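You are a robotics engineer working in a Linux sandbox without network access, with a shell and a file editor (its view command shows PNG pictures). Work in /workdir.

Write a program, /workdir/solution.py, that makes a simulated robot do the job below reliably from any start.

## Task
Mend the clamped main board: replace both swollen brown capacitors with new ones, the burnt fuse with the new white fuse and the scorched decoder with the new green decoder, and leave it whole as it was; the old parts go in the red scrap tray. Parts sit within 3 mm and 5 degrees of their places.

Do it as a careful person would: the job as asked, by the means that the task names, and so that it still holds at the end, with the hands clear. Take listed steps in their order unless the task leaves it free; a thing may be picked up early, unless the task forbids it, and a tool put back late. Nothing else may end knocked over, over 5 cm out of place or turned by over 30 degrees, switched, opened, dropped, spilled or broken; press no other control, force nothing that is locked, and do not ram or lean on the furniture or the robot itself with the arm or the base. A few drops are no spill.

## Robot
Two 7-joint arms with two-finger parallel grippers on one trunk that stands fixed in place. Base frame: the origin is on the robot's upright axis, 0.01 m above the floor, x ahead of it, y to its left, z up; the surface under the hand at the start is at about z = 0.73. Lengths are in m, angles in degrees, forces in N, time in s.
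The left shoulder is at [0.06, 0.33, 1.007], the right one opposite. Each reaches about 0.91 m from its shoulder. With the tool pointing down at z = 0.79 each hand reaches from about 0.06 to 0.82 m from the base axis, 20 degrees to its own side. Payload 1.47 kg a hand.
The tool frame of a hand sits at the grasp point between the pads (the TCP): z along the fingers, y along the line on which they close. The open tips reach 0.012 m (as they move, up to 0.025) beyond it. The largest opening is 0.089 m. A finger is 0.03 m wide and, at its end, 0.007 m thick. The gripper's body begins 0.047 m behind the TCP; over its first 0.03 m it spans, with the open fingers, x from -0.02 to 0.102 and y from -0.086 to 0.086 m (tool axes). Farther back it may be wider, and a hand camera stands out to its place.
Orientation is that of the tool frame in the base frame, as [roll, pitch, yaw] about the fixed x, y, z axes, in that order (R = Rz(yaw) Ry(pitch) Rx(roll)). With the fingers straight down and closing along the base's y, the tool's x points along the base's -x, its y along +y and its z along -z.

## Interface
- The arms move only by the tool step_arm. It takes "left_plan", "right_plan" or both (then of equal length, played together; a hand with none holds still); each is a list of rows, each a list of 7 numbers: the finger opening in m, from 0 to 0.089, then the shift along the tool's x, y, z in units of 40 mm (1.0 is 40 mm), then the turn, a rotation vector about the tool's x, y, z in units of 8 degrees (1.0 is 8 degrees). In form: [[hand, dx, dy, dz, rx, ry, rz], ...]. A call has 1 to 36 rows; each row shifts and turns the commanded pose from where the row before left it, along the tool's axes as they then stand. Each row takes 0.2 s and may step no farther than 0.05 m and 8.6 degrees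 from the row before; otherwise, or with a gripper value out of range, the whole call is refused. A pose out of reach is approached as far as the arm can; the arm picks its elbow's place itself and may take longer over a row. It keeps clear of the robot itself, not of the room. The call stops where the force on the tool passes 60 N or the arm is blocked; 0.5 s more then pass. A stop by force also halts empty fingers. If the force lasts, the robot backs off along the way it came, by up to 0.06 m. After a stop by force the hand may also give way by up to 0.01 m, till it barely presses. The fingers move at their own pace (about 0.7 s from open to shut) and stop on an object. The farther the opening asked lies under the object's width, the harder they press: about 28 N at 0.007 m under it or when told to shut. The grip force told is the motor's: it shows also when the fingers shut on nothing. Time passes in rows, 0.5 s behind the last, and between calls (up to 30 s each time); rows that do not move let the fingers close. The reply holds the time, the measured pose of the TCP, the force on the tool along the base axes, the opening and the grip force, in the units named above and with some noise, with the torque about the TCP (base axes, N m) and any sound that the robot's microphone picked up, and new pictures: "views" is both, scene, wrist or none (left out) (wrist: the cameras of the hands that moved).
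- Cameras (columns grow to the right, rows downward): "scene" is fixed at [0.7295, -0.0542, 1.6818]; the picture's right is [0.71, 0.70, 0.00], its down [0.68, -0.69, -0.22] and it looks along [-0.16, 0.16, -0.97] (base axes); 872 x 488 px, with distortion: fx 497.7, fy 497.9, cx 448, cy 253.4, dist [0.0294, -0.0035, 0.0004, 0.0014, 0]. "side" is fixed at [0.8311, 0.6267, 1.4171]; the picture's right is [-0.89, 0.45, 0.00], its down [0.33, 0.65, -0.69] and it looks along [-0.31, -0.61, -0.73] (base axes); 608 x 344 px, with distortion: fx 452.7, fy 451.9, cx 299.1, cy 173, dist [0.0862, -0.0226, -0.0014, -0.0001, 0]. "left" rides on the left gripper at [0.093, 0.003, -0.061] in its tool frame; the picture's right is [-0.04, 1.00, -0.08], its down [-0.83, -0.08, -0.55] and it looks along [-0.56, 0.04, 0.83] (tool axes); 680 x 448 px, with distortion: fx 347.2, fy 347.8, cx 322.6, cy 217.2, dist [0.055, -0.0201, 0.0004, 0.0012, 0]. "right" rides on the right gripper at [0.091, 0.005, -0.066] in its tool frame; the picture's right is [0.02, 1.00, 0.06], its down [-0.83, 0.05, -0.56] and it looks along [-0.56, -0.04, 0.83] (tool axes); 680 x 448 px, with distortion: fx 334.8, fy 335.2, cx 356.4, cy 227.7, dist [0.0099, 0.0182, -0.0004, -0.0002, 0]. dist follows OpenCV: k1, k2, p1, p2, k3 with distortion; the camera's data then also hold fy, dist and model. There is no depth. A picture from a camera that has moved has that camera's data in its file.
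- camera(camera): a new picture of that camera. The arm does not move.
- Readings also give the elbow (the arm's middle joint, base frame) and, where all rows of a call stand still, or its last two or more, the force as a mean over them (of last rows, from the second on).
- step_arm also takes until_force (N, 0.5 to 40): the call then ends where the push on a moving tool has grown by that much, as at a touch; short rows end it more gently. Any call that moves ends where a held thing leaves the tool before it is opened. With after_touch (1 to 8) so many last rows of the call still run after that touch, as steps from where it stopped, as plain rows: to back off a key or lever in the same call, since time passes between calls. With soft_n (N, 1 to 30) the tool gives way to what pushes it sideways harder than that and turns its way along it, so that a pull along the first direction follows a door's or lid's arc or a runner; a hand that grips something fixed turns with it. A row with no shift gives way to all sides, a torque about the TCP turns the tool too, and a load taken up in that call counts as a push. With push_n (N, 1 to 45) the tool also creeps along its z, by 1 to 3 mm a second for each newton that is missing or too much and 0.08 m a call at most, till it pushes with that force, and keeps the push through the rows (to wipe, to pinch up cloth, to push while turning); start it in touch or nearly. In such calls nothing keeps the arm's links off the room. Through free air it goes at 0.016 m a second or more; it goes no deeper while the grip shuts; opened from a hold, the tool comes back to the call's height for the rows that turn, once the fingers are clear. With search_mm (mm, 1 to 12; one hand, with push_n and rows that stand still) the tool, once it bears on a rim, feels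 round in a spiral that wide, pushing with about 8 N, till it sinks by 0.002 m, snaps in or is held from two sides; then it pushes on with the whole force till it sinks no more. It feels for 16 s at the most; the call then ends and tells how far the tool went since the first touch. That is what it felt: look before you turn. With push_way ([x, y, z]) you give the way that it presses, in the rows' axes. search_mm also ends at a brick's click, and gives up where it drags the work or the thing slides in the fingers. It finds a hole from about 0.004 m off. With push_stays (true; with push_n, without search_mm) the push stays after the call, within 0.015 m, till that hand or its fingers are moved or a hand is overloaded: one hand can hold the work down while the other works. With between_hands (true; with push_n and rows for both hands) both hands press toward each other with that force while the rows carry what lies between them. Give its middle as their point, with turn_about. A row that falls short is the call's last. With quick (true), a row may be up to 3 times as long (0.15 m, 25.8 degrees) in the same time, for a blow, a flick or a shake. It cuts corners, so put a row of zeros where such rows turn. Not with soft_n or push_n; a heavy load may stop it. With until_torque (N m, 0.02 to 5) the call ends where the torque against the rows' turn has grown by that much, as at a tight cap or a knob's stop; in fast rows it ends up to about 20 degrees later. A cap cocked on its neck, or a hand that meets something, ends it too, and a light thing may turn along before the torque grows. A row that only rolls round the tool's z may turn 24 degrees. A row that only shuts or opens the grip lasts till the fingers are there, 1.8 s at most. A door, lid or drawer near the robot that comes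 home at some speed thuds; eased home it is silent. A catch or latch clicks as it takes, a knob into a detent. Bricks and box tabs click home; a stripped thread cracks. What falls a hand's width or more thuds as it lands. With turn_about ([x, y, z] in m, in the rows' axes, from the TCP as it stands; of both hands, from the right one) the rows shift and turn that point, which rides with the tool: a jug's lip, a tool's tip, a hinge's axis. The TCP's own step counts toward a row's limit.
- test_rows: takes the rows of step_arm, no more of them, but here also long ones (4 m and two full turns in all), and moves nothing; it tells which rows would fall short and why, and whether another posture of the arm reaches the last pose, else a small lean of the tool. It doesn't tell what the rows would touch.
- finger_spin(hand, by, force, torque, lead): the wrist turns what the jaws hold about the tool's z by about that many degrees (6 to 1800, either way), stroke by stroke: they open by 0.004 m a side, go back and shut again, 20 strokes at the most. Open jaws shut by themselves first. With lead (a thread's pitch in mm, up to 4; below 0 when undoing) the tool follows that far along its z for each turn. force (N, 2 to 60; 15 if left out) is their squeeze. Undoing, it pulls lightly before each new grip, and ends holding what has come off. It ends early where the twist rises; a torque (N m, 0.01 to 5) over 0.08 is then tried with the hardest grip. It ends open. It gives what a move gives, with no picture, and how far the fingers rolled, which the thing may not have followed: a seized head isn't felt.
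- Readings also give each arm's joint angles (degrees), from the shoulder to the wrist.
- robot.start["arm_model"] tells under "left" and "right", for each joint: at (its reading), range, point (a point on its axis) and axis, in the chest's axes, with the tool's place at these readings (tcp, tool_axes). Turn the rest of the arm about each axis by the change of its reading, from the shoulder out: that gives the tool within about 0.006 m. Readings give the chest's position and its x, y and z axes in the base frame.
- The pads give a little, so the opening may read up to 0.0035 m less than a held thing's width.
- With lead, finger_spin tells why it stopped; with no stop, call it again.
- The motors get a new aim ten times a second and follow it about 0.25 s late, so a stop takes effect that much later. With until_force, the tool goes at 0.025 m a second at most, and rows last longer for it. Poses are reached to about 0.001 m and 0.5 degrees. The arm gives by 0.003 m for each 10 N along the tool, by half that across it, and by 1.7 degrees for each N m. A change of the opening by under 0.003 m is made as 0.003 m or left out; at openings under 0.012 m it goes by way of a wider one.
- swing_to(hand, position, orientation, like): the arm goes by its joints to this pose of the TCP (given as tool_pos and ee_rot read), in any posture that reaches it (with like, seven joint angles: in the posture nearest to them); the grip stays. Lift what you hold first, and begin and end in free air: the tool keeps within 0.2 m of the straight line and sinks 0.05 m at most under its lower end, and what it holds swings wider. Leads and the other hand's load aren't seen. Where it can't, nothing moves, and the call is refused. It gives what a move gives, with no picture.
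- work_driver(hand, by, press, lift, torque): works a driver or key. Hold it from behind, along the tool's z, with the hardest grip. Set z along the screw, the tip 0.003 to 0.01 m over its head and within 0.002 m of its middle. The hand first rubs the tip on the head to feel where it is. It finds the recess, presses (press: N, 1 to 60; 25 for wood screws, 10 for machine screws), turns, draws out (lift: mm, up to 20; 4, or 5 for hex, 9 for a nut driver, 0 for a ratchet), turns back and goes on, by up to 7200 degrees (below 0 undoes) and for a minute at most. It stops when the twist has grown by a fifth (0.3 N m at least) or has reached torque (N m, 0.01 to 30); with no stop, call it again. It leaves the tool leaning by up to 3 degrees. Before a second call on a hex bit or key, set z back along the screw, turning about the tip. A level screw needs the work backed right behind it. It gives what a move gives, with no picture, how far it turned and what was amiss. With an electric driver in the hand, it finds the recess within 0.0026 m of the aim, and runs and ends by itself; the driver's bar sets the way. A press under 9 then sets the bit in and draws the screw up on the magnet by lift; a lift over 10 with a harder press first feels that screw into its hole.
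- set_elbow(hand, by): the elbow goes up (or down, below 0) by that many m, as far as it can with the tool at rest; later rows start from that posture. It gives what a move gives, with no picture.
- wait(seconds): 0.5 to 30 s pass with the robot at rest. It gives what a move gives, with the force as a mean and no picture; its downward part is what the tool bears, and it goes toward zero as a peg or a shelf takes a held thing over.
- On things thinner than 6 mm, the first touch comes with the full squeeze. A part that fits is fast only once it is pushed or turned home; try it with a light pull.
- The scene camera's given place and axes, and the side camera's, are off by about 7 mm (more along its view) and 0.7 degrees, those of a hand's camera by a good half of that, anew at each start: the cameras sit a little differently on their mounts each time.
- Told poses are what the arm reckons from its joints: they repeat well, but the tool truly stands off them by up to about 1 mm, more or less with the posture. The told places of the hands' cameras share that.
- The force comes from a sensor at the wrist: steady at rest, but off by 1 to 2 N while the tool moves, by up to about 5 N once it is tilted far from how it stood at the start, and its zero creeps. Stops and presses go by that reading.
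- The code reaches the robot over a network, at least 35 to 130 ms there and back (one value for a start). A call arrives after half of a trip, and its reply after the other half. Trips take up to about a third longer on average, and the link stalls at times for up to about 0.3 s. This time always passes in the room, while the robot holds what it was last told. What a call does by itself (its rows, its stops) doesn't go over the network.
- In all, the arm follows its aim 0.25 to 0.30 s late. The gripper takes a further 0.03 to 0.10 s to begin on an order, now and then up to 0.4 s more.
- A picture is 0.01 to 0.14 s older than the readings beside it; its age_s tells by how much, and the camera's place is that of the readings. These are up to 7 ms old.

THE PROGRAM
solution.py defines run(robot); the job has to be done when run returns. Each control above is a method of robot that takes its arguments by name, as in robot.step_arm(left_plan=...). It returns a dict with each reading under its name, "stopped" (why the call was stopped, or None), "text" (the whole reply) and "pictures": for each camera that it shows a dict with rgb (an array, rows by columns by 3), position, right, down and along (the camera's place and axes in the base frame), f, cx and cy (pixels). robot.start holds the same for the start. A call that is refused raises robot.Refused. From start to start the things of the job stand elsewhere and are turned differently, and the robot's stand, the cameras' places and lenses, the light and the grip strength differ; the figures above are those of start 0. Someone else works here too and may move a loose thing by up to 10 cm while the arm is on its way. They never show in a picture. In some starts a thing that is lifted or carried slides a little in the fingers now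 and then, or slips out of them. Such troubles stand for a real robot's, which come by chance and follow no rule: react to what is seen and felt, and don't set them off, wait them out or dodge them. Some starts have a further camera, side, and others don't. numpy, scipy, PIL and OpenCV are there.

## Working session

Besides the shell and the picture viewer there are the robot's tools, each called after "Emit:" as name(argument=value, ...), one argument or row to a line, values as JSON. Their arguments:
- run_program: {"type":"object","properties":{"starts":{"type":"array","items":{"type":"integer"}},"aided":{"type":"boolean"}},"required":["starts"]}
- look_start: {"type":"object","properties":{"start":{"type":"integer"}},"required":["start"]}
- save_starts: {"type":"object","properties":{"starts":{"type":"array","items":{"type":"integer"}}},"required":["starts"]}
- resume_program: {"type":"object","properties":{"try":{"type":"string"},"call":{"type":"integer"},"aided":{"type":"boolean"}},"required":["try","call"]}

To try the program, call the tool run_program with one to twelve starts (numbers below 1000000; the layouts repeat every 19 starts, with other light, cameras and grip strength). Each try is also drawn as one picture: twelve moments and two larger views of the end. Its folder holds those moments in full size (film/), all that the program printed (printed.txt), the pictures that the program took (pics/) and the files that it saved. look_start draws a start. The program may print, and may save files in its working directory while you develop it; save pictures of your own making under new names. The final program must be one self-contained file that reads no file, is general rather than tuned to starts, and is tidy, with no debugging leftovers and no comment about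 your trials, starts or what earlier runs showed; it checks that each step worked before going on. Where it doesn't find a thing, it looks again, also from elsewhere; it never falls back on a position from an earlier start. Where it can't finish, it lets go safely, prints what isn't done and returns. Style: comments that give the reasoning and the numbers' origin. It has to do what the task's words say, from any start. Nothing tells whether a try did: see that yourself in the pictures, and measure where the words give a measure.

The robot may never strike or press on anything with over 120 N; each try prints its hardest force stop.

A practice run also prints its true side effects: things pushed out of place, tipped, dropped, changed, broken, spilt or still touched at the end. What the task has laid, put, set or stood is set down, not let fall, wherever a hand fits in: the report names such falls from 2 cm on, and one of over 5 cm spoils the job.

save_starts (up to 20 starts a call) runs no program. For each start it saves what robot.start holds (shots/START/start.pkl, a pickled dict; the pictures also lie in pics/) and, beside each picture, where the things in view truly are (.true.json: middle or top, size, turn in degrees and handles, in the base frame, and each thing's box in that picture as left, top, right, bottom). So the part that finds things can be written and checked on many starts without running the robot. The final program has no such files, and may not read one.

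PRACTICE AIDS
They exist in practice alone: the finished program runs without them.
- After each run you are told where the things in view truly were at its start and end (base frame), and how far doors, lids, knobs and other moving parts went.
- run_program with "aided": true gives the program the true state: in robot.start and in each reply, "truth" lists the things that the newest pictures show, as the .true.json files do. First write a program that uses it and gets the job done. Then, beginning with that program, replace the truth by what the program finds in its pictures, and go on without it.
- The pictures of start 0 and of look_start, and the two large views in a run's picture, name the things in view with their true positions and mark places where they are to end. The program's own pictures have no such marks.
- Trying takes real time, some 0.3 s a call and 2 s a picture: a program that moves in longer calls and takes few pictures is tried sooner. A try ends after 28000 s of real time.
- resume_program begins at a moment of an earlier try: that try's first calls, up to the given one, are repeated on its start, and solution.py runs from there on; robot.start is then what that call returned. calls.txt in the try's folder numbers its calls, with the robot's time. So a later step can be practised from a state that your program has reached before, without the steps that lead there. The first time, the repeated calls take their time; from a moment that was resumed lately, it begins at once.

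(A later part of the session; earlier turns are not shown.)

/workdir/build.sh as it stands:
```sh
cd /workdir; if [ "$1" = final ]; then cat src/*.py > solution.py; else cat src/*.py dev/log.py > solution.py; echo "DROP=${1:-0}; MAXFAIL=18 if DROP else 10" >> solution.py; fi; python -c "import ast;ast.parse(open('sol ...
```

```bash
cd /workdir && cat dev/ins.py && cat dev/log.py && cat ls2 ev2 dr lg sec && cat dev/ed.py && ls; ls -d */ ; ls runs 2>/dev/null | tail -30
```

```text
import sys,glob,re
import numpy as np
num=lambda s:np.array(re.findall(r'-?\d+\.?\d*',s),float)
for d in sorted(glob.glob('/workdir/runs/'+sys.argv[1]+'*')):
    print('==',d.split('/')[-1]); o=None
    for i,l in enumerate(open(d+'/log.txt'),1):
        if '>> set_in' in l: o=[str(i),l.split('(')[1][0].upper(),l.split(':')[1][:3]]; z0=None; P=None; sup=[]
        elif o is None: continue
        elif '>> press_home' in l: o.append('|top')
        elif '>>' in l or 'END' in l: print(*o); o=None
        elif 'FAILED' in l: o.append('FAIL')
        elif 'fit ' in l: sup.append(l.split()[-1][1:3] if l.split()[-1]<'1' else '1')
        elif '# sight' in l:
            v=num(l); z0=P[2]-v[8]; o.append('\n   <%s h%.1f,%.1f r%d,%d off %.1f,%.1f,%.1f r%d,%d,%d>'%(' '.join(sup[-3:]),v[0],v[2],v[3]%360-180,v[4],*v[6:])); sup=[]
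        elif l[0]!='#' and ' st '+o[1] in l:
            P=num(l.split('[')[1].split(']')[0]); F=num(l.split('F [')[1].split(']')[0])
            if z0 is not None and('TOUCH' in l or abs(F[2])>2.5 or 'snap' in l): o.append('%s%.1f@%d%s'%('T'*('TOUCH' in l),P[2]-z0,F[2],'SNAP'*('snap' in l)))
        elif 'snap' in l and 'FAILED' not in l: o.append('snap!')


import pickle, time as _time, traceback as _tb
class Logged:
    def __init__(s,robot):
        s.r=robot; s.start=robot.start; s.Refused=robot.Refused; s.n=0; s.f=open('log.txt','w'); s.t0=_time.time(); s.rec=[]; s.truth={}
    def slim(s,r):
        r=dict(r); r['pictures']={c:dict(p,rgb=None) for c,p in (r.get('pictures') or {}).items()}; return r
    def state(s):
        j=s.job; b=j.bench; nm=lambda k:k and k.name
        return dict(arms=[dict(at=a.at,aim=a.aim,width=a.width,grip=a.grip,joints=a.joints,load=nm(a.load),held=a.held,level=getattr(a,'level',None),eye_correction=a.eye_correction) for a in j.arms],
            bench=dict(board=b.board.copy(),k=b.k,mat=b.mat,tray=b.tray,tray_size=b.tray_size),loose=[(nm(e[0]),*e[1:]) for e in b.loose],holds=[nm(x.holds) for x in b.seats])
    def note(s,*a): print('#',*a,file=s.f); s.f.flush()
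    def __getattr__(s,name):
        def call(**k):
            try: r=getattr(s.r,name)(**k)
            except s.Refused as e: s.note('REFUSED',name,e); s.note(k); raise
            s.n+=1
            if name=='camera': s.rec.append((s.n,s.state()))
            h=k.get('hand') or ('left' if 'left_plan' in k else 'right')
            if 'time' in r and h+'_tool_pos' in r:
                o=' '.join('%s=%s'%(a[:6],b) for a,b in k.items() if a not in('left_plan','right_plan','position','orientation','like','hand','push_way'))
                st=(r['stopped'] or '').replace('the force on the tool changed by as much as was asked','TOUCH').split('; the commanded')[0]
                print(s.n,r['time'],name[:2],h[0].upper(),len(k.get(h+'_plan',[])),o,np.array(r[h+'_tool_pos'])*1000,'F',np.array(r[h+'_force']),'w',round(r[h+'_grip_width']*1000,1),*([np.int32(r[h+'_joint angles'])] if name=='swing_to' else []),st,r.get('heard') or '',file=s.f)
                if 'approached' in r['text']: s.note('SHORT',r['text'].split('arm can:')[1].split('\n')[0][:200],np.int32(r[h+'_joint angles']))
            else: print(s.n,name,k.get('camera') or r['text'],file=s.f)
            s.f.flush(); s.last=r
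            return r
        return call
def _show(v):
    if isinstance(v,np.ndarray) and v.shape==(4,4): return 'T(%s %s)'%(v[:3,3]*1000,Rotation.from_matrix(v[:3,:3]).as_euler('xyz',degrees=True).round())
    if isinstance(v,np.ndarray): return str(v*(1000 if v.shape==(3,) else 1)) if v.size<13 else '.'
    if isinstance(v,(tuple,list)): return '('+' '.join(_show(a) for a in v)+')' if len(v)<9 else '.'
    if isinstance(v,(float,np.floating)): return '%.3g'%v
    if isinstance(v,Grip): return 'Grip(%s %.1f c%.1f)'%(_show(v.t),v.width*1000,v.cost)
    if isinstance(v,Seat): return 'seat:'+v.new.name.split()[-1]
    return getattr(v,'name',None) or (str(v) if isinstance(v,(int,bool,str,np.bool_,type(None))) else '.')
_run=run
def run(robot):
    import warnings; warnings.simplefilter('ignore')
    np.set_printoptions(precision=1,suppress=True,linewidth=220,formatter={'float':lambda v:'%.1f'%v,'int':str})
    if 'STATE' in globals():
        for n in('left','right'): robot.start['pictures'][n]=robot.camera(camera=n)['pictures'][n]
        robot.start.update({k:v for k,v in robot.wait(seconds=.5).items() if k!='pictures'}); robot.start['arm_model']=STATE[0]
    L=Logged(robot); G=globals()
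    def wrap(f,name,args=True):
        def g(*a,**k):
            t0=_time.process_time()
            if name in('remove','uncover','fit_new','scrap','set_aside','hand_over','inspect','set_in','press_home','let_go','pick_up','survey','drag'): L.note('>>',name,_show(a[1:]))
            try: r=f(*a,**k)
            except Failed as e:
                if not hasattr(e,'told'): e.told=1; L.note('FAILED in',name,e); L.fails=L.__dict__.get('fails',0)+1
                if L.fails>MAXFAIL: raise RuntimeError('too many failures')
                raise
            if name=='fit': L.note('  fit',[f.name for f in _tb.extract_stack(limit=3)[:2] if f.name not in('refine','g')][-1],r[0],'%.2f'%r[1])
            elif name in('measure_offered',): L.note(name,_show(a[1].held))
            elif name=='sight': L.note(name,'held',_show(a[1].held),'off',_show(inverse(a[0].bench.seated(a[2]))@a[1].at@a[1].held))
            elif name in('register','calibrate','survey'): L.note(name,_show(a[0].bench.board),'%.4f'%a[0].bench.k,*([_show(a[0].bench.mat),_show(a[0].bench.tray)] if name=='survey' else []))
            elif r is not None or name=='examine': L.note(name,'->',_show(r),'%.1fs'%(_time.process_time()-t0))
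            return r
        return g
    G['fit']=wrap(G['fit'],'fit')
    for c,names in((Repair,'remove uncover fit_new scrap set_aside hand_over inspect set_in press_home let_go pick_up survey calibrate register examine examine_cover plan_pull put_down choose_grip measure_offered sight found_in'),(Bench,'spot_loose spot_fallen')):
        for n in names.split():
            if hasattr(c,n): setattr(c,n,wrap(getattr(c,n),n))
    _i=Repair.__init__
    def init(self,r): _i(self,r); L.job=self
    Repair.__init__=init
    _s=Arm.settle
    def settle(self,t,*a,**k): _s(self,t,*a,**k); L.note('settle',(self.at[:3,3]-t[:3,3])*1000,turn_between(t,self.at))
    Arm.settle=settle
    _p=Arm.press
    def press(self,f):
        if f>=27: L.note('lag',(self.aim-self.at)[:3,3]*1000)
        _p(self,f)
    Arm.press=press
    if DROP>=100:
        rng=np.random.default_rng(int(abs(robot.start['left_tool_pos'][0])*1e4)+DROP); done=set(); _m=Arm.move
        def move(self,*ts,**kw):
            k=self.load
            if k and k not in done and kw.get('step') in(.008,.01):
                done.add(k); h=rng.uniform(.012,.045); _m(self,*ts[:-1],shift((h-HOVER)*Z)@ts[-1],**kw); self.load=None
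                L.note('DROP',k.name,'%.0f'%(h*1000)); self.set_grip(self.width+.006); _m(self,shift(.03*Z)@self.aim)
                self.set_grip(0); self.load=k; _m(self,self.aim)
            return _m(self,*ts,**kw)
        Arm.move=move
    elif DROP:
        rng=np.random.default_rng(int(abs(robot.start['left_tool_pos'][0])*1e4)+DROP); left={}; _w=Arm.swing
        def swing(self,target,joints,halvings=3):
            k=self.load
            if k:
                left[k]=left.get(k,rng.integers(1,4 if k in(CAPACITOR,DECODER) else 3 if k is not FUSE else 2))-1
                if left[k]==0:
                    q=self.joints+(joints-self.joints)*rng.uniform(.05,.9); _w(self,self.forward(q)[0],q); self.load=None; self.grip=min(self.width+.012,OPEN)
                    L.note('DROP',k.name,_show(self.at))
                    self.move(shift(unit(target[:3,3]-self.aim[:3,3])*[.04,.04,0])@self.aim@nudge([0,0,0,*rng.normal(0,10,3)]),step=.012,loaded=True)
                    self.set_grip(0); self.load=k; self.move(self.aim)
            _w(self,target,joints,halvings)
        Arm.swing=swing
    try: _run(L)
    except Exception: L.note(_tb.format_exc()); print(_tb.format_exc()[-400:])
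    finally:
        L.note('END real %.0f s cpu %.0f'%(_time.time()-L.t0,_time.process_time()))
        with open('rec.pkl','wb') as f: pickle.dump((L.slim(robot.start),dict(L.rec),[p and np.float16(p.image) for p in(L.job.bench.board_print,L.job.bench.cover_print)]),f)
# ls2 RUN FROM TO : all calls, compact
W=${W:-130} ./lg $1 $2 $3 a | grep -v "measure_held\|register\|measure_loose" | sed -E 's/^[0-9]+:([0-9]+) [0-9.]+ (st )?/\1 /; s/^[0-9]+:# //'
# ev2 RUN FROM TO : key events, compact
W=260 ./ev $1 $2 $3 | grep -v "fit [^e]\|fit examine \|TOUCH\|measure_off\|plan_pull\|^[0-9]*:lag" | sed -E 's/T\(//g; s/\.[0-9]([] ])/\1/g; s/capacitor/cap/g; s/ [0-9.]+s$//; s/^[0-9]+:([0-9]+) camera (.).*/@\1\2/' | cut -c1-${C:-140} | awk '/^@/{printf "%s ",$0; next}{print}'
# dr RUN PATTERN NTH NFAILS : events from the nth match to the nth following failure
f=runs/$1/log.txt; a=$(grep -n "$2" $f | sed -n "$3p" | cut -d: -f1); b=$(grep -n "FAILED\|END" $f | awk -F: -v a=$a '$1>a{print $1}' | head -$4 | tail -1); ./ev2 $1 $a $b
#!/bin/bash
# lg RUN FROM TO [all]
f=$(ls -d /workdir/runs/$1*|head -1)/log.txt
grep -n "" $f | sed -n "$2,$3p" | sed 's/stopped in row \([0-9]*\) ([a-z]* hand)://; s/  */ /g; s/\.0\([] ]\)/\1/g; s/-0\([] ]\)/0\1/g; s/new //g' | if [ -n "$4" ]; then cat; else grep -E "#|TOUCH|snap|pop|thud|search|left the" | grep -v -E "spot_loose|fit find_tray|fit register|plan_pull|>> pick_up"; fi | cut -c1-${W:-150}
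#!/bin/bash
# sec RUN NAME NTH [lines] : compact section of the log after the NTH '>> NAME'
f=$(ls -d /workdir/runs/$1*|head -1)/log.txt
a=$(grep -n ">> $2" $f | sed -n "$3p" | cut -d: -f1)
n=${4:-$(tail -n +$((a+1)) $f | grep -n -m1 ">>" | cut -d: -f1)}
/workdir/lg $1 $a $((a+${n:-30}-1)) a | grep -v -E "fit register|TEXT" | sed -E 's/^[0-9]+:([0-9]+) [0-9.]+ (st )?/\1 /; s/ w [0-9.]+ ?/ /'
import re
def sub(f,a,b,n=1):
    f='/workdir/src/'+f+'.py' if '/' not in f else f; s=open(f).read(); assert a in s,(f,a[:60]); open(f,'w').write(s.replace(a,b) if n==0 else s.replace(a,b,n))
def method(f,name,text,nth=0):
    """replace a def (with its indentation) by text"""
    f='/workdir/src/'+f+'.py'; s=open(f).read(); m=list(re.finditer(r'^( *)def %s\('%name,s,re.M))[nth]; ind=len(m.group(1))
    e=re.compile(r'\n+(?= {0,%d}\S)'%ind).search(s,m.end()); end=e.start() if e else len(s.rstrip('\n'))
    open(f,'w').write(s[:m.start()]+text.strip('\n')+s[end:] if text else s[:m.start()]+s[end:].lstrip('\n'))
build.sh
dev
dr
dump.py
ev
ev2
lg
ls2
pics
runs
sec
shots
solution.py
src
start0
dev/
pics/
runs/
shots/
src/
start0/
020_start17
020_start18
021_start1
021_start2
021_start3
021_start5
022_start3
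023_start3
024_start3
025_start3
026_start100
026_start101
026_start102
026_start103
026_start104
026_start105
026_start106
026_start107
027_start105
027_start106
027_start108
027_start109
028_start105
028_start108
028_start109
028_start110
029_start111
029_start112
029_start113
029_start114
```

```bash
cd /workdir && cat src/a_geometry.py | sed -n 1,180p
```

```text
import itertools
from contextlib import suppress
from functools import lru_cache

import cv2
import numpy as np
from scipy import ndimage
from scipy.spatial.distance import cdist
from scipy.spatial.transform import Rotation

MM = 0.001
X, Y, Z = np.eye(3)


class Failed(Exception):
    """A step did not work; the message says which."""


# ---------------------------------------------------------------- geometry
# A pose is a 4 x 4 matrix. Angles are in degrees.

def unit(v):
    v = np.asarray(v, float)
    return v / np.linalg.norm(v, axis=-1, keepdims=True)


def pose(rotation=np.eye(3), place=(0, 0, 0)):
    t = np.eye(4)
    t[:3, :3], t[:3, 3] = rotation[:3, :3], place
    return t


def shift(by):
    return pose(place=by)


def turn(axis, angle):
    """The rotation about a unit axis, by Rodrigues' formula."""
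    x, y, z = axis
    cross = np.array([[0, -z, y], [z, 0, -x], [-y, x, 0]])
    a = np.radians(angle)
    return pose(np.eye(3) + np.sin(a) * cross + (1 - np.cos(a)) * cross @ cross)


def nudge(six):
    """The pose for a shift in mm and a rotation vector in degrees."""
    return pose(Rotation.from_rotvec(six[3:6], degrees=True).as_matrix(), np.asarray(six[:3]) * MM)


def inverse(t):
    return pose(t[:3, :3].T, -t[:3, :3].T @ t[:3, 3])


def apply(t, points):
    return np.asarray(points, float) @ t[:3, :3].T + t[:3, 3]


def frame(z, y, place=(0, 0, 0)):
    """The pose with this z axis whose y axis is as near to y as it can be."""
    z = unit(z)
    x = unit(np.cross(y, z))
    return pose(np.column_stack([x, np.cross(z, x), z]), place)


def turn_between(a, b):
    """The rotation vector that takes pose a to pose b, in a's axes."""
    return Rotation.from_matrix(a[:3, :3].T @ b[:3, :3]).as_rotvec(degrees=True)


def blend(a, b, share):
    turned = a @ nudge(np.r_[0, 0, 0, turn_between(a, b) * share])
    return pose(turned, a[:3, 3] + (b[:3, 3] - a[:3, 3]) * share)


def heading(v):
    return np.degrees(np.arctan2(v[1], v[0]))


def apart(a, b):
    """The distance and the angle between two poses."""
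    return np.linalg.norm(a[:3, 3] - b[:3, 3]), np.linalg.norm(turn_between(a, b))


def moved(t, six):
    """A pose shifted and turned on the spot, along and about the axes of its parent frame."""
    return shift(t[:3, 3]) @ nudge(six) @ pose(t)


def beyond(t, half, points):
    """How far points lie beyond the edge of a rectangle about pose t; below 0 over it."""
    return (np.abs(apply(inverse(t), points)[..., :2]) - half).max(-1)


class Box:
    """A box from corner lo to corner hi in the frame t."""

    def __init__(self, t, lo, hi):
        lo, hi = np.minimum(lo, hi), np.maximum(lo, hi)
        self.t, self.half = t @ shift((lo + hi) / 2), (hi - lo) / 2

    def distance(self, points):
        """From each point to the surface; below 0 inside."""
        out = np.abs((points - self.t[:3, 3]) @ self.t[:3, :3]) - self.half
        return np.linalg.norm(np.maximum(out, 0), axis=-1) + np.minimum(out.max(-1), 0)

    def between(self, eye, points):
        """Whether the box cuts the line of sight from the eye to each point."""
        start, way = (eye - self.t[:3, 3]) @ self.t[:3, :3], (points - eye) @ self.t[:3, :3] + 1e-12
        a, b = (-self.half - start) / way, (self.half - start) / way
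        return np.maximum(np.minimum(a, b).max(-1), 0.1) < np.minimum(np.maximum(a, b).min(-1), 1)

    def widened(self, by):
        return Box(self.t, -self.half - [by, by, 0], self.half + [by, by, 0])

    def corners(self):
        return apply(self.t, np.array(list(itertools.product((-1, 1), repeat=3))) * self.half)

    def surface(self, step):
        axes = [np.linspace(-1, 1, int(np.ceil(2 * h / step)) + 1) for h in self.half]
        grid = np.stack(np.meshgrid(*axes), -1).reshape(-1, 3)
        return apply(self.t, grid[np.abs(grid).max(1) == 1] * self.half)


# ---------------------------------------------------------------- the hand

OPEN = 0.089
FINGER_HALF_WIDTH = 0.015


def tip(opening):
    """How far the finger tips stand beyond the TCP. The fingers swing on 54.8 mm links, which
    stand straight at 18 mm of opening; the ends of this arc are the data sheet's 12 and 25 mm."""
    return 0.0246 - 0.0548 + np.sqrt(0.0548 ** 2 - (opening / 2 - 0.009) ** 2)


def lowest_point(opening, tilt):
    """The middle of the finger tips, or if the hand is tilted, their lower corner."""
    return np.array([-FINGER_HALF_WIDTH * np.sign(tilt), 0, tip(opening)])


def hand_boxes(t, opening):
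    """The gripper's outline in mm: first both finger ends and both fingers, then what is behind."""
    inner, end = opening / 2 / MM, tip(opening) / MM
    boxes = []
    for wide, near, far, back, front in ((15.3, 0, 7, 10, 0), (16, 0, 13.5, 41, 10), (15, 3, 24, 72, 41),
                                         (8, 20, 38, 72, 50), (8, 35, 52, 90, 60)):
        boxes += [((-wide, s * (inner + near), end - back), (wide, s * (inner + far), end - front)) for s in (-1, 1)]
    boxes += [((-28, -55, -80), (28, 55, -47)), ((-40, -55, -170), (40, 55, -80)),      # body
              ((-62, -20, -123), (-30, 20, -80)), ((-55, -55, -300), (55, 55, -170)),   # plug, wrist
              ((68, -22, -104), (112, 22, -56)), ((30, -6, -130), (80, 6, -85))]        # camera, bracket
    return [Box(t, np.array(lo) * MM, np.array(hi) * MM) for lo, hi in boxes]


@lru_cache(None)
def hand_skin(opening):
    boxes = hand_boxes(pose(), opening)
    return np.vstack([box.surface(0.005 if i < 4 else 0.014) for i, box in enumerate(boxes)])


def hand_clear(t, opening, boxes, by=0.0):
    """Whether a hand at pose t keeps that far from all the boxes. A few points are tried first."""
    skin = apply(t, hand_skin(round(opening, 3)))
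    return all(box.distance(points).min() > by for points in (skin[::17], skin) for box in boxes)


def pointing_down(yaw, tilt=0, roll=0):
    """Fingers down, the camera on the side that yaw names. Tilt swings the tips toward that side
    (the camera rises), roll swings them along the line on which they close."""
    return turn(Z, yaw) @ turn(X, 180) @ turn(Y, tilt) @ turn(X, roll)


def leans(hand):
    """A hand leant over each way as far as its plug and its camera allow above a table."""
    tilt = np.degrees(np.arcsin(hand[2, 0]))
    return [hand @ lean for lean in (turn(Y, 55 - tilt), turn(Y, -30 - tilt), turn(X, 35), turn(X, -35))]


def placed(attitude, tool_point, place):
    """The pose with this attitude that brings a point of the tool to a place."""
    return pose(attitude, place - attitude[:3, :3] @ tool_point)
```

```bash
cd /workdir && python dev/ins.py 026 | awk '/^==/{print; next} /cap/{p=1} /^[0-9]+ [LR] (fus|dec|cov)/{p=0} p' | cut -c1-260; python dev/ins.py 029 | awk '/^==/{print; next} /cap/{p=1} /^[0-9]+ [LR] (fus|dec|cov)/{p=0} p' | cut -c1-260
```

```text
== 026_start100
280 R cap 
   <1 .7 .9 h0.4,25.0 r0,0 off -1.0,1.0,14.9 r0,0,0> T5.8@0 5.6@3 5.1@2 5.0@5 4.7@7 4.7@9 4.5@10 4.3@12 4.2@10 4.1@14 3.3@14 3.3@16 2.8@18 2.6@19 2.4@20 -0.7@17SNAP -0.6@6
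416 L cap 
   <.5 .8 1 h-2.2,26.2 r-1,-1 off -1.1,-1.2,14.0 r0,1,0> T7.0@0 6.0@4 5.9@4 5.7@5 5.5@6 5.2@7 5.1@10 5.0@11 4.8@12 4.8@13 4.7@15 4.2@17 4.1@19 3.9@20 3.4@20 3.4@21 3.2@23 3.1@25 2.9@8 
   <.6 .8 1 h-2.3,26.3 r-1,-1 off -0.0,-0.1,2.8 r0,0,0> |top T16.6@0 16.6@3 16.6@5 16.5@7 16.4@9 16.4@12 16.4@13 16.4@16 16.4@17 16.4@19 16.4@22 16.3@23 16.2@25 15.5@33 13.1@2SNAP
== 026_start101
257 R cap 
   <.6 .9 1 h-0.6,27.2 r1,1 off -0.1,-0.7,13.3 r1,-1,0> T4.2@0 4.2@2 3.8@2 3.6@5 3.3@6 2.7@7 2.2@8 0.9@8 -0.9@9SNAP -0.8@3
395 R cap 
   <.6 .7 .9 h-1.4,27.7 r0,0 off 0.1,-1.5,12.4 r1,0,0> T7.0@0 5.5@4 5.4@3 5.3@5 5.0@7 4.9@9 4.6@11 3.7@11 3.6@11 3.5@13 3.3@15 2.4@17 2.2@17 0.8@18 -0.1@19 -3.9@14SNAP -3.9@4
== 026_start102
281 L cap 
   <.7 1 1 h-2.3,27.4 r-10,-6 off -0.6,-1.1,14.2 r-1,1,0> T5.3@0 5.3@3 4.9@3 4.9@4 4.8@6 4.6@8 4.6@9 4.3@11 4.1@10 4.1@12 3.2@13 3.2@14 3.0@16 2.8@16 2.6@19 2.3@20 1.7@21 -0.5@20SNAP -0.6@9 -0.6@3
418 R cap 
   <.8 1 .9 h-1.1,26.8 r-9,5 off -0.4,-1.0,13.1 r0,0,0> T6.7@-1 5.2@4 5.1@5 4.8@7 4.6@8 4.6@9 3.5@10 3.5@11 3.3@13 3.1@14 2.8@16 2.7@17 1.8@17 0.1@16SNAP 0.2@5 0.3@4 0.2@-2
== 026_start103
252 R cap 
   <.9 1 .9 h-0.3,26.1 r-9,6 off 0.0,-0.4,13.3 r0,-1,1> T5.8@0 5.7@4 5.5@3 5.3@5 5.1@6 4.8@7 4.6@9 4.3@10 4.2@10 4.1@12 4.0@13 3.8@16 4.1@17 3.0@17 3.0@17 2.9@18 2.8@20 2.6@21 2.6@23 2.1@25 2.2@11 2.2@5 
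   <.6 1 .9 h-0.3,25.9 r-9,6 off 0.3,0.0,2.4 r0,0,0> |top T18.2@0 18.0@2 18.0@3 18.0@6 18.4@7 18.4@8 18.4@9 18.4@11 18.4@13 18.4@14 18.4@16 18.4@17 18.4@19 18.4@21 18.4@22 18.3@23 18.0@25 15.3@30SNAP 15.1@13 15.1@7 15.4@4
431 L cap 
   <.8 1 1 h-0.5,24.8 r0,0 off -0.9,-0.8,14.6 r0,0,0> T5.2@0 5.0@3 4.6@2 4.5@5 4.3@7 4.1@9 3.9@11 3.7@12 3.0@12 3.0@13 2.8@13 2.2@16 2.0@18 1.9@19 -1.3@17SNAP -0.9@3
== 026_start104
260 L cap 
   <1 .8 1 h-0.4,25.0 r1,0 off -0.0,-1.2,14.0 r0,1,-1> T3.3@-1 3.3@3 2.8@4 2.3@5 0.8@5SNAP 0.7@2
389 L cap 
   <.8 1 1 h-0.7,25.4 r0,0 off -0.4,-0.9,14.5 r0,0,-1> T6.6@-1 5.0@2 4.8@3 3.8@5 3.5@6 2.4@8 2.2@9 0.7@8SNAP 0.6@3
== 026_start105
275 L cap 
   <.3 1 .9 h0.1,26.4 r2,-1 off -0.1,0.3,14.0 r2,1,0> T5.2@0 3.3@3 2.7@4 -0.1@2SNAP
405 R cap 
   <.8 1 .9 h-0.6,27.1 r-11,7 off 0.1,0.1,13.1 r-3,-2,0> T6.5@0 2.3@3 0.4@2SNAP
== 026_start106
329 L cap 
   <.6 1 1 h-1.4,25.9 r-1,0 off -1.4,-1.8,13.9 r-1,0,0> T6.5@1 6.5@2 6.3@3 5.8@3 5.8@5 5.3@7 5.4@9 5.3@10 5.1@13 5.0@13 4.9@14 4.5@16 4.4@17 4.2@18 4.1@20 3.3@18 3.2@21 3.0@22 2.4@23 1.6@25 1.1@25 1.0@10 1.0@4 
   <.6 1 .9 h-1.7,24.2 r-4,-2 off 0.5,0.9,3.1 r-3,2,0> |top T17.4@1 17.7@3 17.6@3 17.5@6 17.5@7 17.5@9 17.5@12 17.5@13 17.5@15 17.5@17 17.5@19 17.5@20 17.2@22 17.1@23 16.9@25 16.1@32 13.3@39SNAP 13.5@16 13.5@6 13.5@2
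549 L cap 
   <.7 1 .9 h-0.6,25.2 r-1,0 off -0.8,-0.8,14.6 r-1,0,0> T6.7@1 6.7@3 6.3@4 6.2@3 5.8@6 5.6@7 5.5@9 5.2@11 5.2@12 5.1@12 5.0@14 4.6@16 4.4@19 4.3@20 4.2@22 4.3@21 4.0@24 3.9@24 1.6@24 1.5@26 1.4@8 1.4@2 
   <.7 1 1 h-0.8,23.5 r-2,-1 off 0.7,0.3,3.4 r-2,2,1> |top T18.8@1 18.7@3 18.7@4 18.6@7 18.6@8 18.6@11 18.6@12 18.6@15 18.5@18 18.5@18 18.3@21 18.1@22 17.9@25 17.8@26 17.3@32 13.9@40SNAP 14.5@12 14.5@5
== 026_start107
269 L cap 
   <.8 1 1 h0.4,25.7 r-9,-5 off 0.4,0.5,14.7 r0,0,0> T6.8@0 5.9@3 5.7@4 5.5@6 5.1@7 4.8@8 4.5@10 4.3@12 4.2@11 4.2@13 4.0@15 4.2@18 4.1@18 4.1@19 3.0@20 3.0@21 2.8@23 2.7@24 2.1@26 2.3@11 2.4@4 
   <.8 .7 1 h0.3,25.8 r-9,-5 off 0.1,-0.1,2.5 r0,0,0> |top T18.3@1 18.4@2 18.4@4 18.4@5 18.2@8 18.2@9 18.6@11 18.3@12 18.2@14 18.2@16 18.2@17 18.1@19 18.1@21 17.9@23 17.7@24 17.6@26 17.0@31 14.7@2SNAP
412 R cap 
   <.7 1 .9 h0.3,25.1 r-2,1 off 0.1,0.7,13.8 r-1,0,0> T7.0@0 6.7@2 6.1@3 5.8@4 5.7@5 5.5@6 5.2@8 5.1@10 5.0@11 4.6@11 4.5@14 4.4@15 4.2@18 3.3@17 3.2@20 3.1@21 2.8@24 2.7@24 2.3@27 2.4@8 2.4@3 
   <.8 1 .8 h0.3,25.3 r-2,1 off 0.0,0.2,3.1 r0,0,0> |top T17.5@0 17.5@3 17.5@4 17.5@6 17.5@8 17.4@10 17.4@11 17.3@13 17.3@16 17.3@17 17.0@20 16.7@21 16.5@24 16.3@25 13.3@32SNAP 14.2@12 14.0@4
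== 029_start111
392 L cap FAIL
464 R cap 
   <.9 .2 .9 h-1.5,26.9 r1,1 off 0.4,-0.6,12.4 r1,-1,0> T4.1@0 4.1@3 4.0@3 3.2@6 2.9@7 2.4@7 1.9@8 -0.3@8SNAP -0.3@3
574 R cap 
   <.8 .2 .2 h-1.0,29.0 r-2,2 off 0.8,-1.4,11.3 r-2,-2,0> T5.6@0 5.5@5 5.1@3 4.8@6 4.2@7 3.7@8 3.1@10 2.0@9 1.1@11SNAP 1.1@3
== 029_start112
403 R cap FAIL
516 L cap 
   <.7 1 1 h-0.7,26.3 r-8,-5 off 0.2,0.1,14.5 r1,0,0> T7.4@0 6.8@4 6.7@3 6.6@4 6.3@6 5.8@8 5.6@9 5.3@9 5.6@9 5.6@11 5.5@13 5.4@14 5.3@15 5.1@17 5.1@17 4.7@18 4.7@20 4.6@21 4.4@23 4.3@24 3.3@22 3.3@23 3.2@25 3.3@12 3.4@6 
   <.7 1 1 h-1.1,25.7 r-11,-7 off 0.6,1.1,3.1 r-3,2,1> |top T19.7@0 19.7@3 19.6@5 19.6@6 19.6@8 19.6@10 19.6@11 19.6@12 19.6@13 20.0@15 19.8@17 19.8@18 19.8@20 20.0@21 19.5@23 19.5@24 19.0@30 19.2@4 19.3@6 19.3@8 19.3@9 19.2@11 19.4@12 19.4@14 19.3@5 19.2@2 FA
653 R cap 
   <.6 .6 1 h0.6,21.7 r11,8 off 0.7,1.0,18.8 r-6,3,2> T7.0@0 6.9@4 6.6@5 6.6@3 6.4@6 6.1@7 5.6@9 5.3@10 5.2@12 5.1@12 5.1@14 4.9@16 4.7@17 4.6@19 4.5@22 4.4@23 4.3@24 4.2@27 3.5@8 3.5@4 
   <.8 .8 .9 h0.1,21.6 r10,8 off -0.7,-1.1,2.9 r-1,0,0> 
   <1 .9 .9 h0.3,21.2 r10,8 off -0.4,-1.0,16.1 r-1,0,1> T6.6@1 6.6@2 6.1@5 6.4@6 6.3@7 6.1@8 5.5@10 5.2@11 5.2@13 5.1@13 5.0@15 4.8@17 4.6@19 4.6@20 4.4@22 4.3@23 4.3@24 4.1@26 4.3@9 5.0@4 5.9@2 
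   <.9 .8 .9 h0.2,21.7 r11,7 off -0.7,-1.2,5.2 r0,1,-1> 
   <1 .9 .9 h0.1,21.3 r10,7 off -1.6,-1.3,17.9 r0,0,0> T6.7@2 6.7@4 6.6@6 6.4@5 6.3@7 6.2@8 5.8@10 5.7@12 5.7@13 5.6@13 5.5@16 5.4@17 5.3@18 5.2@20 4.9@23 4.8@23 4.8@24 3.8@25 3.8@7 3.8@4 
   <.8 .8 1 h0.5,22.3 r11,7 off -0.1,-0.2,3.0 r1,0,-1> |top T23.0@1 23.0@3 23.0@4 22.9@6 22.9@8 22.9@11 22.8@12 22.8@14 22.8@15 22.5@17 22.4@20 22.6@21 22.5@23 22.4@24 22.3@27 21.4@32 18.3@39SNAP 18.6@15 19.0@5
947 R cap 
   <.6 1 .9 h1.2,24.0 r0,-2 off -0.9,0.0,16.6 r0,1,-1> T7.5@0 6.8@4 6.8@3 6.4@6 6.1@7 5.9@8 5.4@11 5.3@13 5.2@12 5.2@14 5.0@17 5.0@18 4.8@20 4.6@21 4.5@21 4.4@24 3.4@24 3.3@27 3.1@6 
   <.8 .8 .9 h1.3,23.9 r-1,0 off -0.6,0.5,3.6 r-1,-1,0> 6.1@3 |top FAIL
1126 R cap 
   <.9 .8 1 h-1.4,24.8 r0,1 off -0.4,-1.6,15.2 r0,-1,-1> T6.4@0 6.0@4 5.7@3 5.2@6 5.4@8 5.2@8 4.9@11 4.9@12 4.7@12 4.7@14 4.5@17 4.5@18 4.2@21 4.2@22 3.9@21 3.0@23 2.8@26 2.9@7 
   <.9 .8 1 h-1.4,24.7 r-1,1 off 0.2,0.3,3.3 r-1,0,0> |top T18.0@1 18.0@3 18.0@4 18.0@7 18.0@8 18.1@10 18.1@13 18.1@14 18.0@17 18.0@18 17.9@20 17.8@22 17.4@24 17.3@26 16.8@32 13.5@36SNAP 13.7@13 13.7@5
== 029_start113
873 R cap 
   <.9 1 .9 h-0.0,26.3 r-8,5 off 0.3,-0.5,13.5 r1,0,1> T4.3@0 4.3@4 4.0@3 4.0@5 3.7@6 3.2@7 2.7@9 2.3@10 1.3@10 -0.4@10SNAP -0.3@5 -0.3@3
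988 L cap 
   <.8 .9 1 h0.8,25.7 r-1,0 off 0.4,0.9,14.0 r0,1,0> T3.8@-1 3.8@3 3.4@3 3.4@4 1.9@5 0.5@6SNAP
== 029_start114
326 L cap FAIL
437 L cap 
   <.6 1 .9 h-1.2,25.7 r1,0 off -0.5,-1.0,13.9 r1,0,0> T6.7@0 6.0@3 5.8@4 5.7@4 5.1@7 5.0@8 4.8@9 4.6@12 4.4@12 4.4@12 4.3@14 4.2@15 4.1@16 2.9@18 2.7@18 2.7@19 2.0@21 1.1@22 0.2@21 -1.3@23 -1.3@7 -1.2@2 
   <1 .6 .9 h-1.6,22.3 r-1,0 off 0.1,0.8,2.8 r-2,1,2> |top T20.2@1 20.3@2 20.3@3 20.2@6 20.2@7 20.1@10 20.1@12 20.1@12 20.1@15 19.9@17 19.7@18 19.4@20 19.3@21 18.8@23 18.6@25 16.1@24SNAP 16.4@9 16.5@3
613 L cap 
   <.6 1 1 h-1.3,25.0 r1,0 off -0.5,-0.3,14.6 r1,0,0> T6.8@0 5.9@5 5.8@4 5.7@5 5.1@8 4.9@8 4.7@12 4.7@12 4.5@13 4.5@14 4.3@17 4.2@17 3.9@20 3.5@21 2.0@17 2.0@20 2.0@22 0.7@22 -0.8@23 -1.2@23 -1.1@7 
   <1 .6 .9 h-1.5,20.9 r-3,-2 off 0.8,1.1,3.5 r-4,2,1> 6.2@4 |top FAIL
813 L cap 
   <.6 1 1 h-1.5,25.5 r1,0 off -0.5,-0.7,14.8 r1,0,0> T8.4@0 7.5@3 7.2@3 7.0@6 6.7@7 6.5@8 6.3@9 6.0@12 5.8@12 5.8@14 5.7@16 5.6@17 5.4@19 4.5@20 3.8@19 3.4@20 2.8@20 1.9@22 0.3@23 -0.5@23 -1.0@24 -1.3@5 
   <.6 .9 .9 h-1.7,21.0 r-3,-2 off 0.7,1.0,3.1 r-4,2,3> |top T21.9@0 21.9@3 22.0@5 21.9@8 22.0@9 21.8@11 21.8@13 21.8@16 21.7@19 21.5@20 21.3@22 21.1@23 20.9@25 17.6@31SNAP 17.8@11 17.8@2
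```

```bash
cd /workdir && ./ls2 029_start112 975 1012; echo; ./ls2 029_start114 650 682; echo; ./ls2 029_start112 1155 1185
```

```text
657 R 1 [589.7 -97.1 828.9] F [-0.8 1.5 8.6] w 21.5 
658 R 1 [589.6 -96.9 828.4] F [-0.3 0.8 11] w 21.5 
659 R 1 [589.6 -96.9 828.3] F [-1.3 0.3 13.1] w 21.5 
660 R 13 [589.6 -97 828.2] F [-1 1.2 12.8] w 21.5 
661 R 1 [589.6 -96.9 828.2] F [-2.1 -0.1 14.8] w 21.5 
662 R 1 [589.5 -97 828] F [-1.9 0.7 17.1] w 21.5 
663 R 1 [589.5 -97 828] F [-2.4 0.2 18.5] w 21.5 
664 R 1 [589.2 -96.9 827.8] F [-2.2 0.4 20.9] w 21.5 
665 R 1 [589.1 -96.9 827.6] F [-1.5 0.5 21.9] w 21.5 
666 R 13 [589.1 -96.8 827.5] F [-1.2 0.9 21.9] w 21.5 
667 R 1 [589.1 -96.8 827.4] F [-2.6 0.3 24.9] w 21.5 
668 R 1 [589.6 -97 826.4] F [-2.7 1.1 24.8] w 21.5 
669 R 1 [589.6 -96.9 826.3] F [-2.2 0 27] w 21.5 
670 R 1 [590.6 -96.4 826.1] F [-2.1 0.8 6.2] w 21.5 
671 R 1 [590.8 -96.2 826.2] F [-1.8 -0.5 2.1] w 21.5 
672 R 1 [590.8 -96.2 826.4] F [-2.2 -0.3 0.1] w 21.5 
991:673 camera right
992:674 camera left
sight held T([1.3 -0.2 23.9] [179 0 122]) off T([-0.6 0.5 3.6] [-1 -1 0])
675 R 1 [590 -97.2 828.9] F [-3 -1.7 3.1] w 21.5 
676 R 1 [589.9 -97 828.1] F [0 -0.1 0.2] w 35.1 
677 R 3 [589.7 -97 857.4] F [0 0.4 0.2] w 35.1 
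>> press_home (right seat:capacitor)
678 R 1 [589.7 -97 857.4] F [-0.1 0.4 0.1] w 0 
679 R 12 [591.4 -96 850.3] F [-0.3 0.5 0.4] w 0 
680 R 12 [591.6 -96.8 849.2] F [-0.1 0.3 0.4] w 0 
681 R 12 [590.5 -97.1 849] F [0 -0.2 0.4] w 0 
settle [-0.3 -0.1 -0.1] [0.1 -0.1 0]
682 R 8 until_=3 [590.9 -97.1 833.8] F [0.2 -0.2 0.2] w 0 
FAILED in press_home the capacitor has slipped away
>> let_go ()

444 L 1 [621.1 146.8 811.3] F [-1.3 0.1 21.1] w 20.8 
445 L 13 [621.3 146.8 809.8] F [0.2 -0.5 17.8] w 20.8 
446 L 1 [621.2 146.9 809.8] F [0.5 -1.1 20.6] w 20.8 
447 L 1 [621.2 146.9 809.8] F [-0.1 -0.9 22.1] w 20.8 
448 L 1 [621 146.7 808.5] F [1.4 -1.6 22.6] w 20.8 
449 L 1 [621.2 146.8 807] F [1.3 -1.4 23.2] w 20.8 
450 L 1 [621.1 146.8 806.6] F [0.5 -1.2 23.8] w 20.8 
451 L 1 [622 146.3 806.7] F [-4.1 1.3 7] w 20.8 
452 L 1 [622.1 146.3 806.7] F [-2.9 0.9 2.5] w 20.8 
453 L 1 [622.1 146.3 806.7] F [-2.9 0.6 2.2] w 20.8 
454 L 1 [621.9 146.3 807.2] F [-0.5 0.2 -0.3] w 20.8 
661:455 camera left
662:456 camera right
sight held T([-1.5 0.1 20.9] [177 -2 58]) off T([0.8 1.1 3.5] [-4 2 1])
457 L 1 [619.2 147.5 809.9] F [-4 0.4 4.3] w 20.8 
458 L 1 [619.1 147.5 809.4] F [-0.8 0.1 0.4] w 34.4 
459 L 3 [619.7 148 837.6] F [-0.5 -0.1 -0.2] w 34.4 
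>> press_home (left seat:capacitor)
460 L 1 [619.7 147.9 837.7] F [-0.5 -0.2 -0.1] w 0 
461 L 12 [619.5 148.5 832.4] F [-0.7 0.2 0.2] w 0 
462 L 12 [620.4 148 831.9] F [-0.7 -0.1 0.5] w 0 
463 L 12 [619.5 147.1 832.2] F [-0.4 0.2 0.2] w 0 
464 L 12 [619.3 148.3 832.2] F [-0.5 -0.2 0.1] w 0 
settle [0 0.5 0.4] [-0.1 -0.3 0.2]
465 L 8 until_=3 [619.8 147.7 816.5] F [-0.1 0 0.5] w 0 
FAILED in press_home the capacitor has slipped away
>> let_go ()
466 L 4 [619.1 148.1 836.9] F [-0.7 -0.1 0.7] w 0 

775 R 1 [592.4 -97.3 829] F [-0.5 0.4 11.3] w 21.5 
776 R 1 [592.3 -97.4 829] F [0 0.4 12.7] w 21.5 
777 R 13 [592.3 -97.4 828.8] F [0.2 0.3 12.9] w 21.5 
778 R 1 [592.3 -97.4 828.8] F [-0.5 -0.1 14.4] w 21.5 
779 R 1 [592.4 -97.3 828.6] F [-1.8 -1.7 17.6] w 21.5 
780 R 1 [592.3 -97.4 828.6] F [-1.4 -0.8 18.8] w 21.5 
781 R 1 [592.2 -97.6 828.3] F [-1.3 -0.8 21.1] w 21.5 
782 R 1 [592 -97.6 828.3] F [-0.1 -0.3 22] w 21.5 
783 R 13 [592 -97.7 828] F [1 0 21.7] w 21.5 
784 R 1 [591.9 -97.3 827.1] F [-0.1 -0.4 23.9] w 21.5 
785 R 1 [592 -97.3 826.9] F [-1.6 -0.9 26.5] w 21.5 
786 R 1 [593.1 -97.2 827] F [-2.9 -1.3 7.4] w 21.5 
787 R 1 [593.1 -97.1 827] F [-1.6 -0.5 2] w 21.5 
788 R 1 [593.2 -97.1 827.3] F [-2 -0.4 -0.1] w 21.5 
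1169:789 camera right
1170:790 camera left
sight held T([-1.4 -0.1 24.7] [179 1 91]) off T([0.2 0.3 3.3] [-1 0 0])
791 R 1 [592.1 -97 827.3] F [-1 -2 -0.1] w 21.5 
792 R 1 [592.3 -96.6 827.7] F [0.4 0.3 0.3] w 35.5 
793 R 3 [592 -96.8 857.3] F [0.1 -0.2 0.5] w 35.5 
>> press_home (right seat:capacitor)
794 R 1 [592 -96.8 857.3] F [0.3 -0.1 0.6] w 0 
795 R 12 [591.1 -95.6 849.8] F [0.4 0.3 0.3] w 0 
796 R 12 [591 -96.5 849.2] F [0.4 0.4 0.5] w 0 
settle [0.2 -0.2 0.1] [0 0.3 0.2]
797 R 8 until_=3 [591.2 -96.3 842] F [0.4 0.2 1.2] w 0 TOUCH 
798 R 1 [590.9 -96.3 842] F [1.2 0.5 3.5] w 0 
```

```bash
cd /workdir && cat dev/v1.py dev/rr.py dev/res.py
```

```text
# v1.py ZOOM R COLS run:n:x,y,z ...
from rr import *
ims=[];RS={}
for a in sys.argv[4:]:
    name,n,p=a.split(':'); r=RS.setdefault(name,None) or Run(name); RS[name]=r
    for n in n.split(','): ims.append(zoom(r.V(int(n)),np.array(eval(p))/1000,int(sys.argv[2]),int(sys.argv[1])))
mont(ims,int(sys.argv[3]))
from off import *
import json
KINDS={k.name:k for k in(CAPACITOR,OLD_CAPACITOR,DECODER,OLD_DECODER,FUSE,OLD_FUSE,COVER)}; KINDS[None]=None
class Run:
    def __init__(s,name):
        s.R=R=sorted(glob.glob('/workdir/runs/'+name+'*'))[0]+'/'
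        s.start,s.rec,pr=pickle.load(open(R+'rec.pkl','rb'))
        for p in s.start['pictures'].values(): p['rgb']=np.zeros((4,4,3))
        s.Refused=Exception; s.J=Repair(s); s.B=s.J.bench; s.log=open(R+'log.txt').read().split('\n')
        s.ns=sorted(s.rec); s.fs=[f for f in sorted(glob.glob(R+'pics/*.png'),key=lambda f:int(f.split('/')[-1].split('_')[0])) if not f.split('/')[-1].startswith('000')]
        for n,im,h in zip(('board_print','cover_print'),pr,((.074,.044),COVER.size[:2]/2-2*MM)):
            p=Print.__new__(Print); p.points=grid(pose(),*h,Print.STEP); p.image=np.float32(im); setattr(s.B,n,p)
    def camera(s,camera):
        f=s.fs[s.ns.index(s.n)]; p=json.load(open(f[:-3]+'json')); p['rgb']=cv2.imread(f)[:,:,::-1]; s.raw=p['rgb']; return dict(pictures={camera:p})
    def state(s,n):
        st=s.rec[n]; s.n=n
        for a,d in zip(s.J.arms,st['arms']): a.__dict__.update(d); a.load=KINDS[d['load']]
        s.B.__dict__.update(st['bench']); s.B.loose=[(KINDS[e[0]],*e[1:]) for e in st['loose']]
        for x,h in zip(s.B.seats,st['holds']): x.holds=KINDS[h]
    def V(s,n):
        s.state(n); h=s.fs[s.ns.index(n)][:-4].split('_')[-1]; s.arm=None if h=='scene' else s.J.arms[h=='right']; v=s.J.look(s.arm); v.raw=s.raw; return v
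    def cams(s,line,before=0,after=0):
        c=[(i,int(l.split()[0])) for i,l in enumerate(s.log) if ' camera ' in l and l[0]!='#']
        return ([n for i,n in c if i<line][-before:] if before else [])+[n for i,n in c if i>=line][:after]
def zoom(v,center,r=40,S=4,hulls=(),dots=()):
    c=np.int32(v.project(center)); M=np.array([[S,0,-(c[0]-r)*S],[0,S,-(c[1]-r)*S]],float)
    im=cv2.warpAffine(np.ascontiguousarray(v.raw),M,(2*r*S,2*r*S),flags=cv2.INTER_CUBIC); P=lambda p:(v.project(p)-(c-r))*S
    for h in hulls: cv2.polylines(im,[cv2.convexHull(np.int32(P(h)*16))],True,(255,0,0),1,cv2.LINE_AA,4)
    for d in dots: cv2.circle(im,tuple(np.int32(P(d)).tolist()),2,(255,0,0),-1)
    return im
def parthulls(kind,t,k):
    b=-kind.size[2]/2/MM
    return [apply(t,kind.body*k)]+[apply(t,block((x-a/2,-c/2,b-5.1),(x+a/2,c/2,b))*k) for x,a,c in kind.prongs]
e=lambda t:((t[:3,3]*1000).round(1),Rotation.from_matrix(t[:3,:3]).as_euler('xyz',degrees=True).round(1))
# res.py RUN CALL 'code' [STOCKCALL]: solution.py that takes up the state at that camera call and runs the code (J, B, left, right)
import sys,pickle,base64,os,glob,json
from rr import *
r=Run(sys.argv[1]); n=int(sys.argv[2]); os.system('sh /workdir/build.sh')
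stock=None
if len(sys.argv)>4:
    m=int(sys.argv[4]); v=r.V(m); r.J.register(r.B.fuse,v); p=r.camera('x')['pictures']['x']; p['rgb']=cv2.imencode('.png',p['rgb'])[1]
    stock=(p,v.t,[(b.t,b.half) for b in v.hands],r.B.board)
blob=base64.b64encode(pickle.dumps((r.start['arm_model'],r.rec[n],[np.float16(p.image) for p in(r.B.board_print,r.B.cover_print)],stock)))
open('/workdir/solution.py','a').write('''
import base64
STATE=pickle.loads(base64.b64decode(%r))
def _run(robot):
    K={k.name:k for k in(CAPACITOR,OLD_CAPACITOR,DECODER,OLD_DECODER,FUSE,OLD_FUSE,COVER)}; K[None]=None
    J=Repair(robot); B=J.bench; st=STATE[1]; left,right=J.arms
    for a,d in zip(J.arms,st['arms']): a.__dict__.update(d); a.load=K[d['load']]
    B.__dict__.update(st['bench']); B.loose=[(K[e[0]],*e[1:]) for e in st['loose']]
    for x,h in zip(B.seats,st['holds']): x.holds=K[h]
    for n,im,h in zip(('board_print','cover_print'),STATE[2],((.074,.044),COVER.size[:2]/2-2*MM)):
        p=Print.__new__(Print); p.points=grid(pose(),*h,Print.STEP); p.image=np.float32(im); setattr(B,n,p)
    if STATE[3]:
        p,t,hs,b=STATE[3]; p['rgb']=cv2.imdecode(p['rgb'],1); v=View(p,[Box(a,-h,h) for a,h in hs]); v.t=t; J.stock=v,b
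    %s
'''%(blob,sys.argv[3].replace('\n','\n    ')))
```

```bash
cd /workdir/dev && python v1.py 5 50 3 029_start112:673,674:591,-96,793 029_start112:790:592,-96,793  029_start114:455,456:620,147,778 029_start112:789:592,-96,793; cat ../runs/029_start112/calls.txt | sed -n 670,680p | cut -c1-200; ls ../runs/029_start112/
```

```text
670 990.5 s step_arm
671 991.3 s step_arm
672 992.1 s step_arm
673 992.1 s camera
674 992.1 s camera
675 994.1 s step_arm
676 995.1 s step_arm
677 996.3 s step_arm
678 997.2 s step_arm
679 1000.2 s step_arm
680 1003.2 s step_arm
calls.txt
film
film.png
log.txt
pics
printed.txt
rec.pkl
solution.py
```

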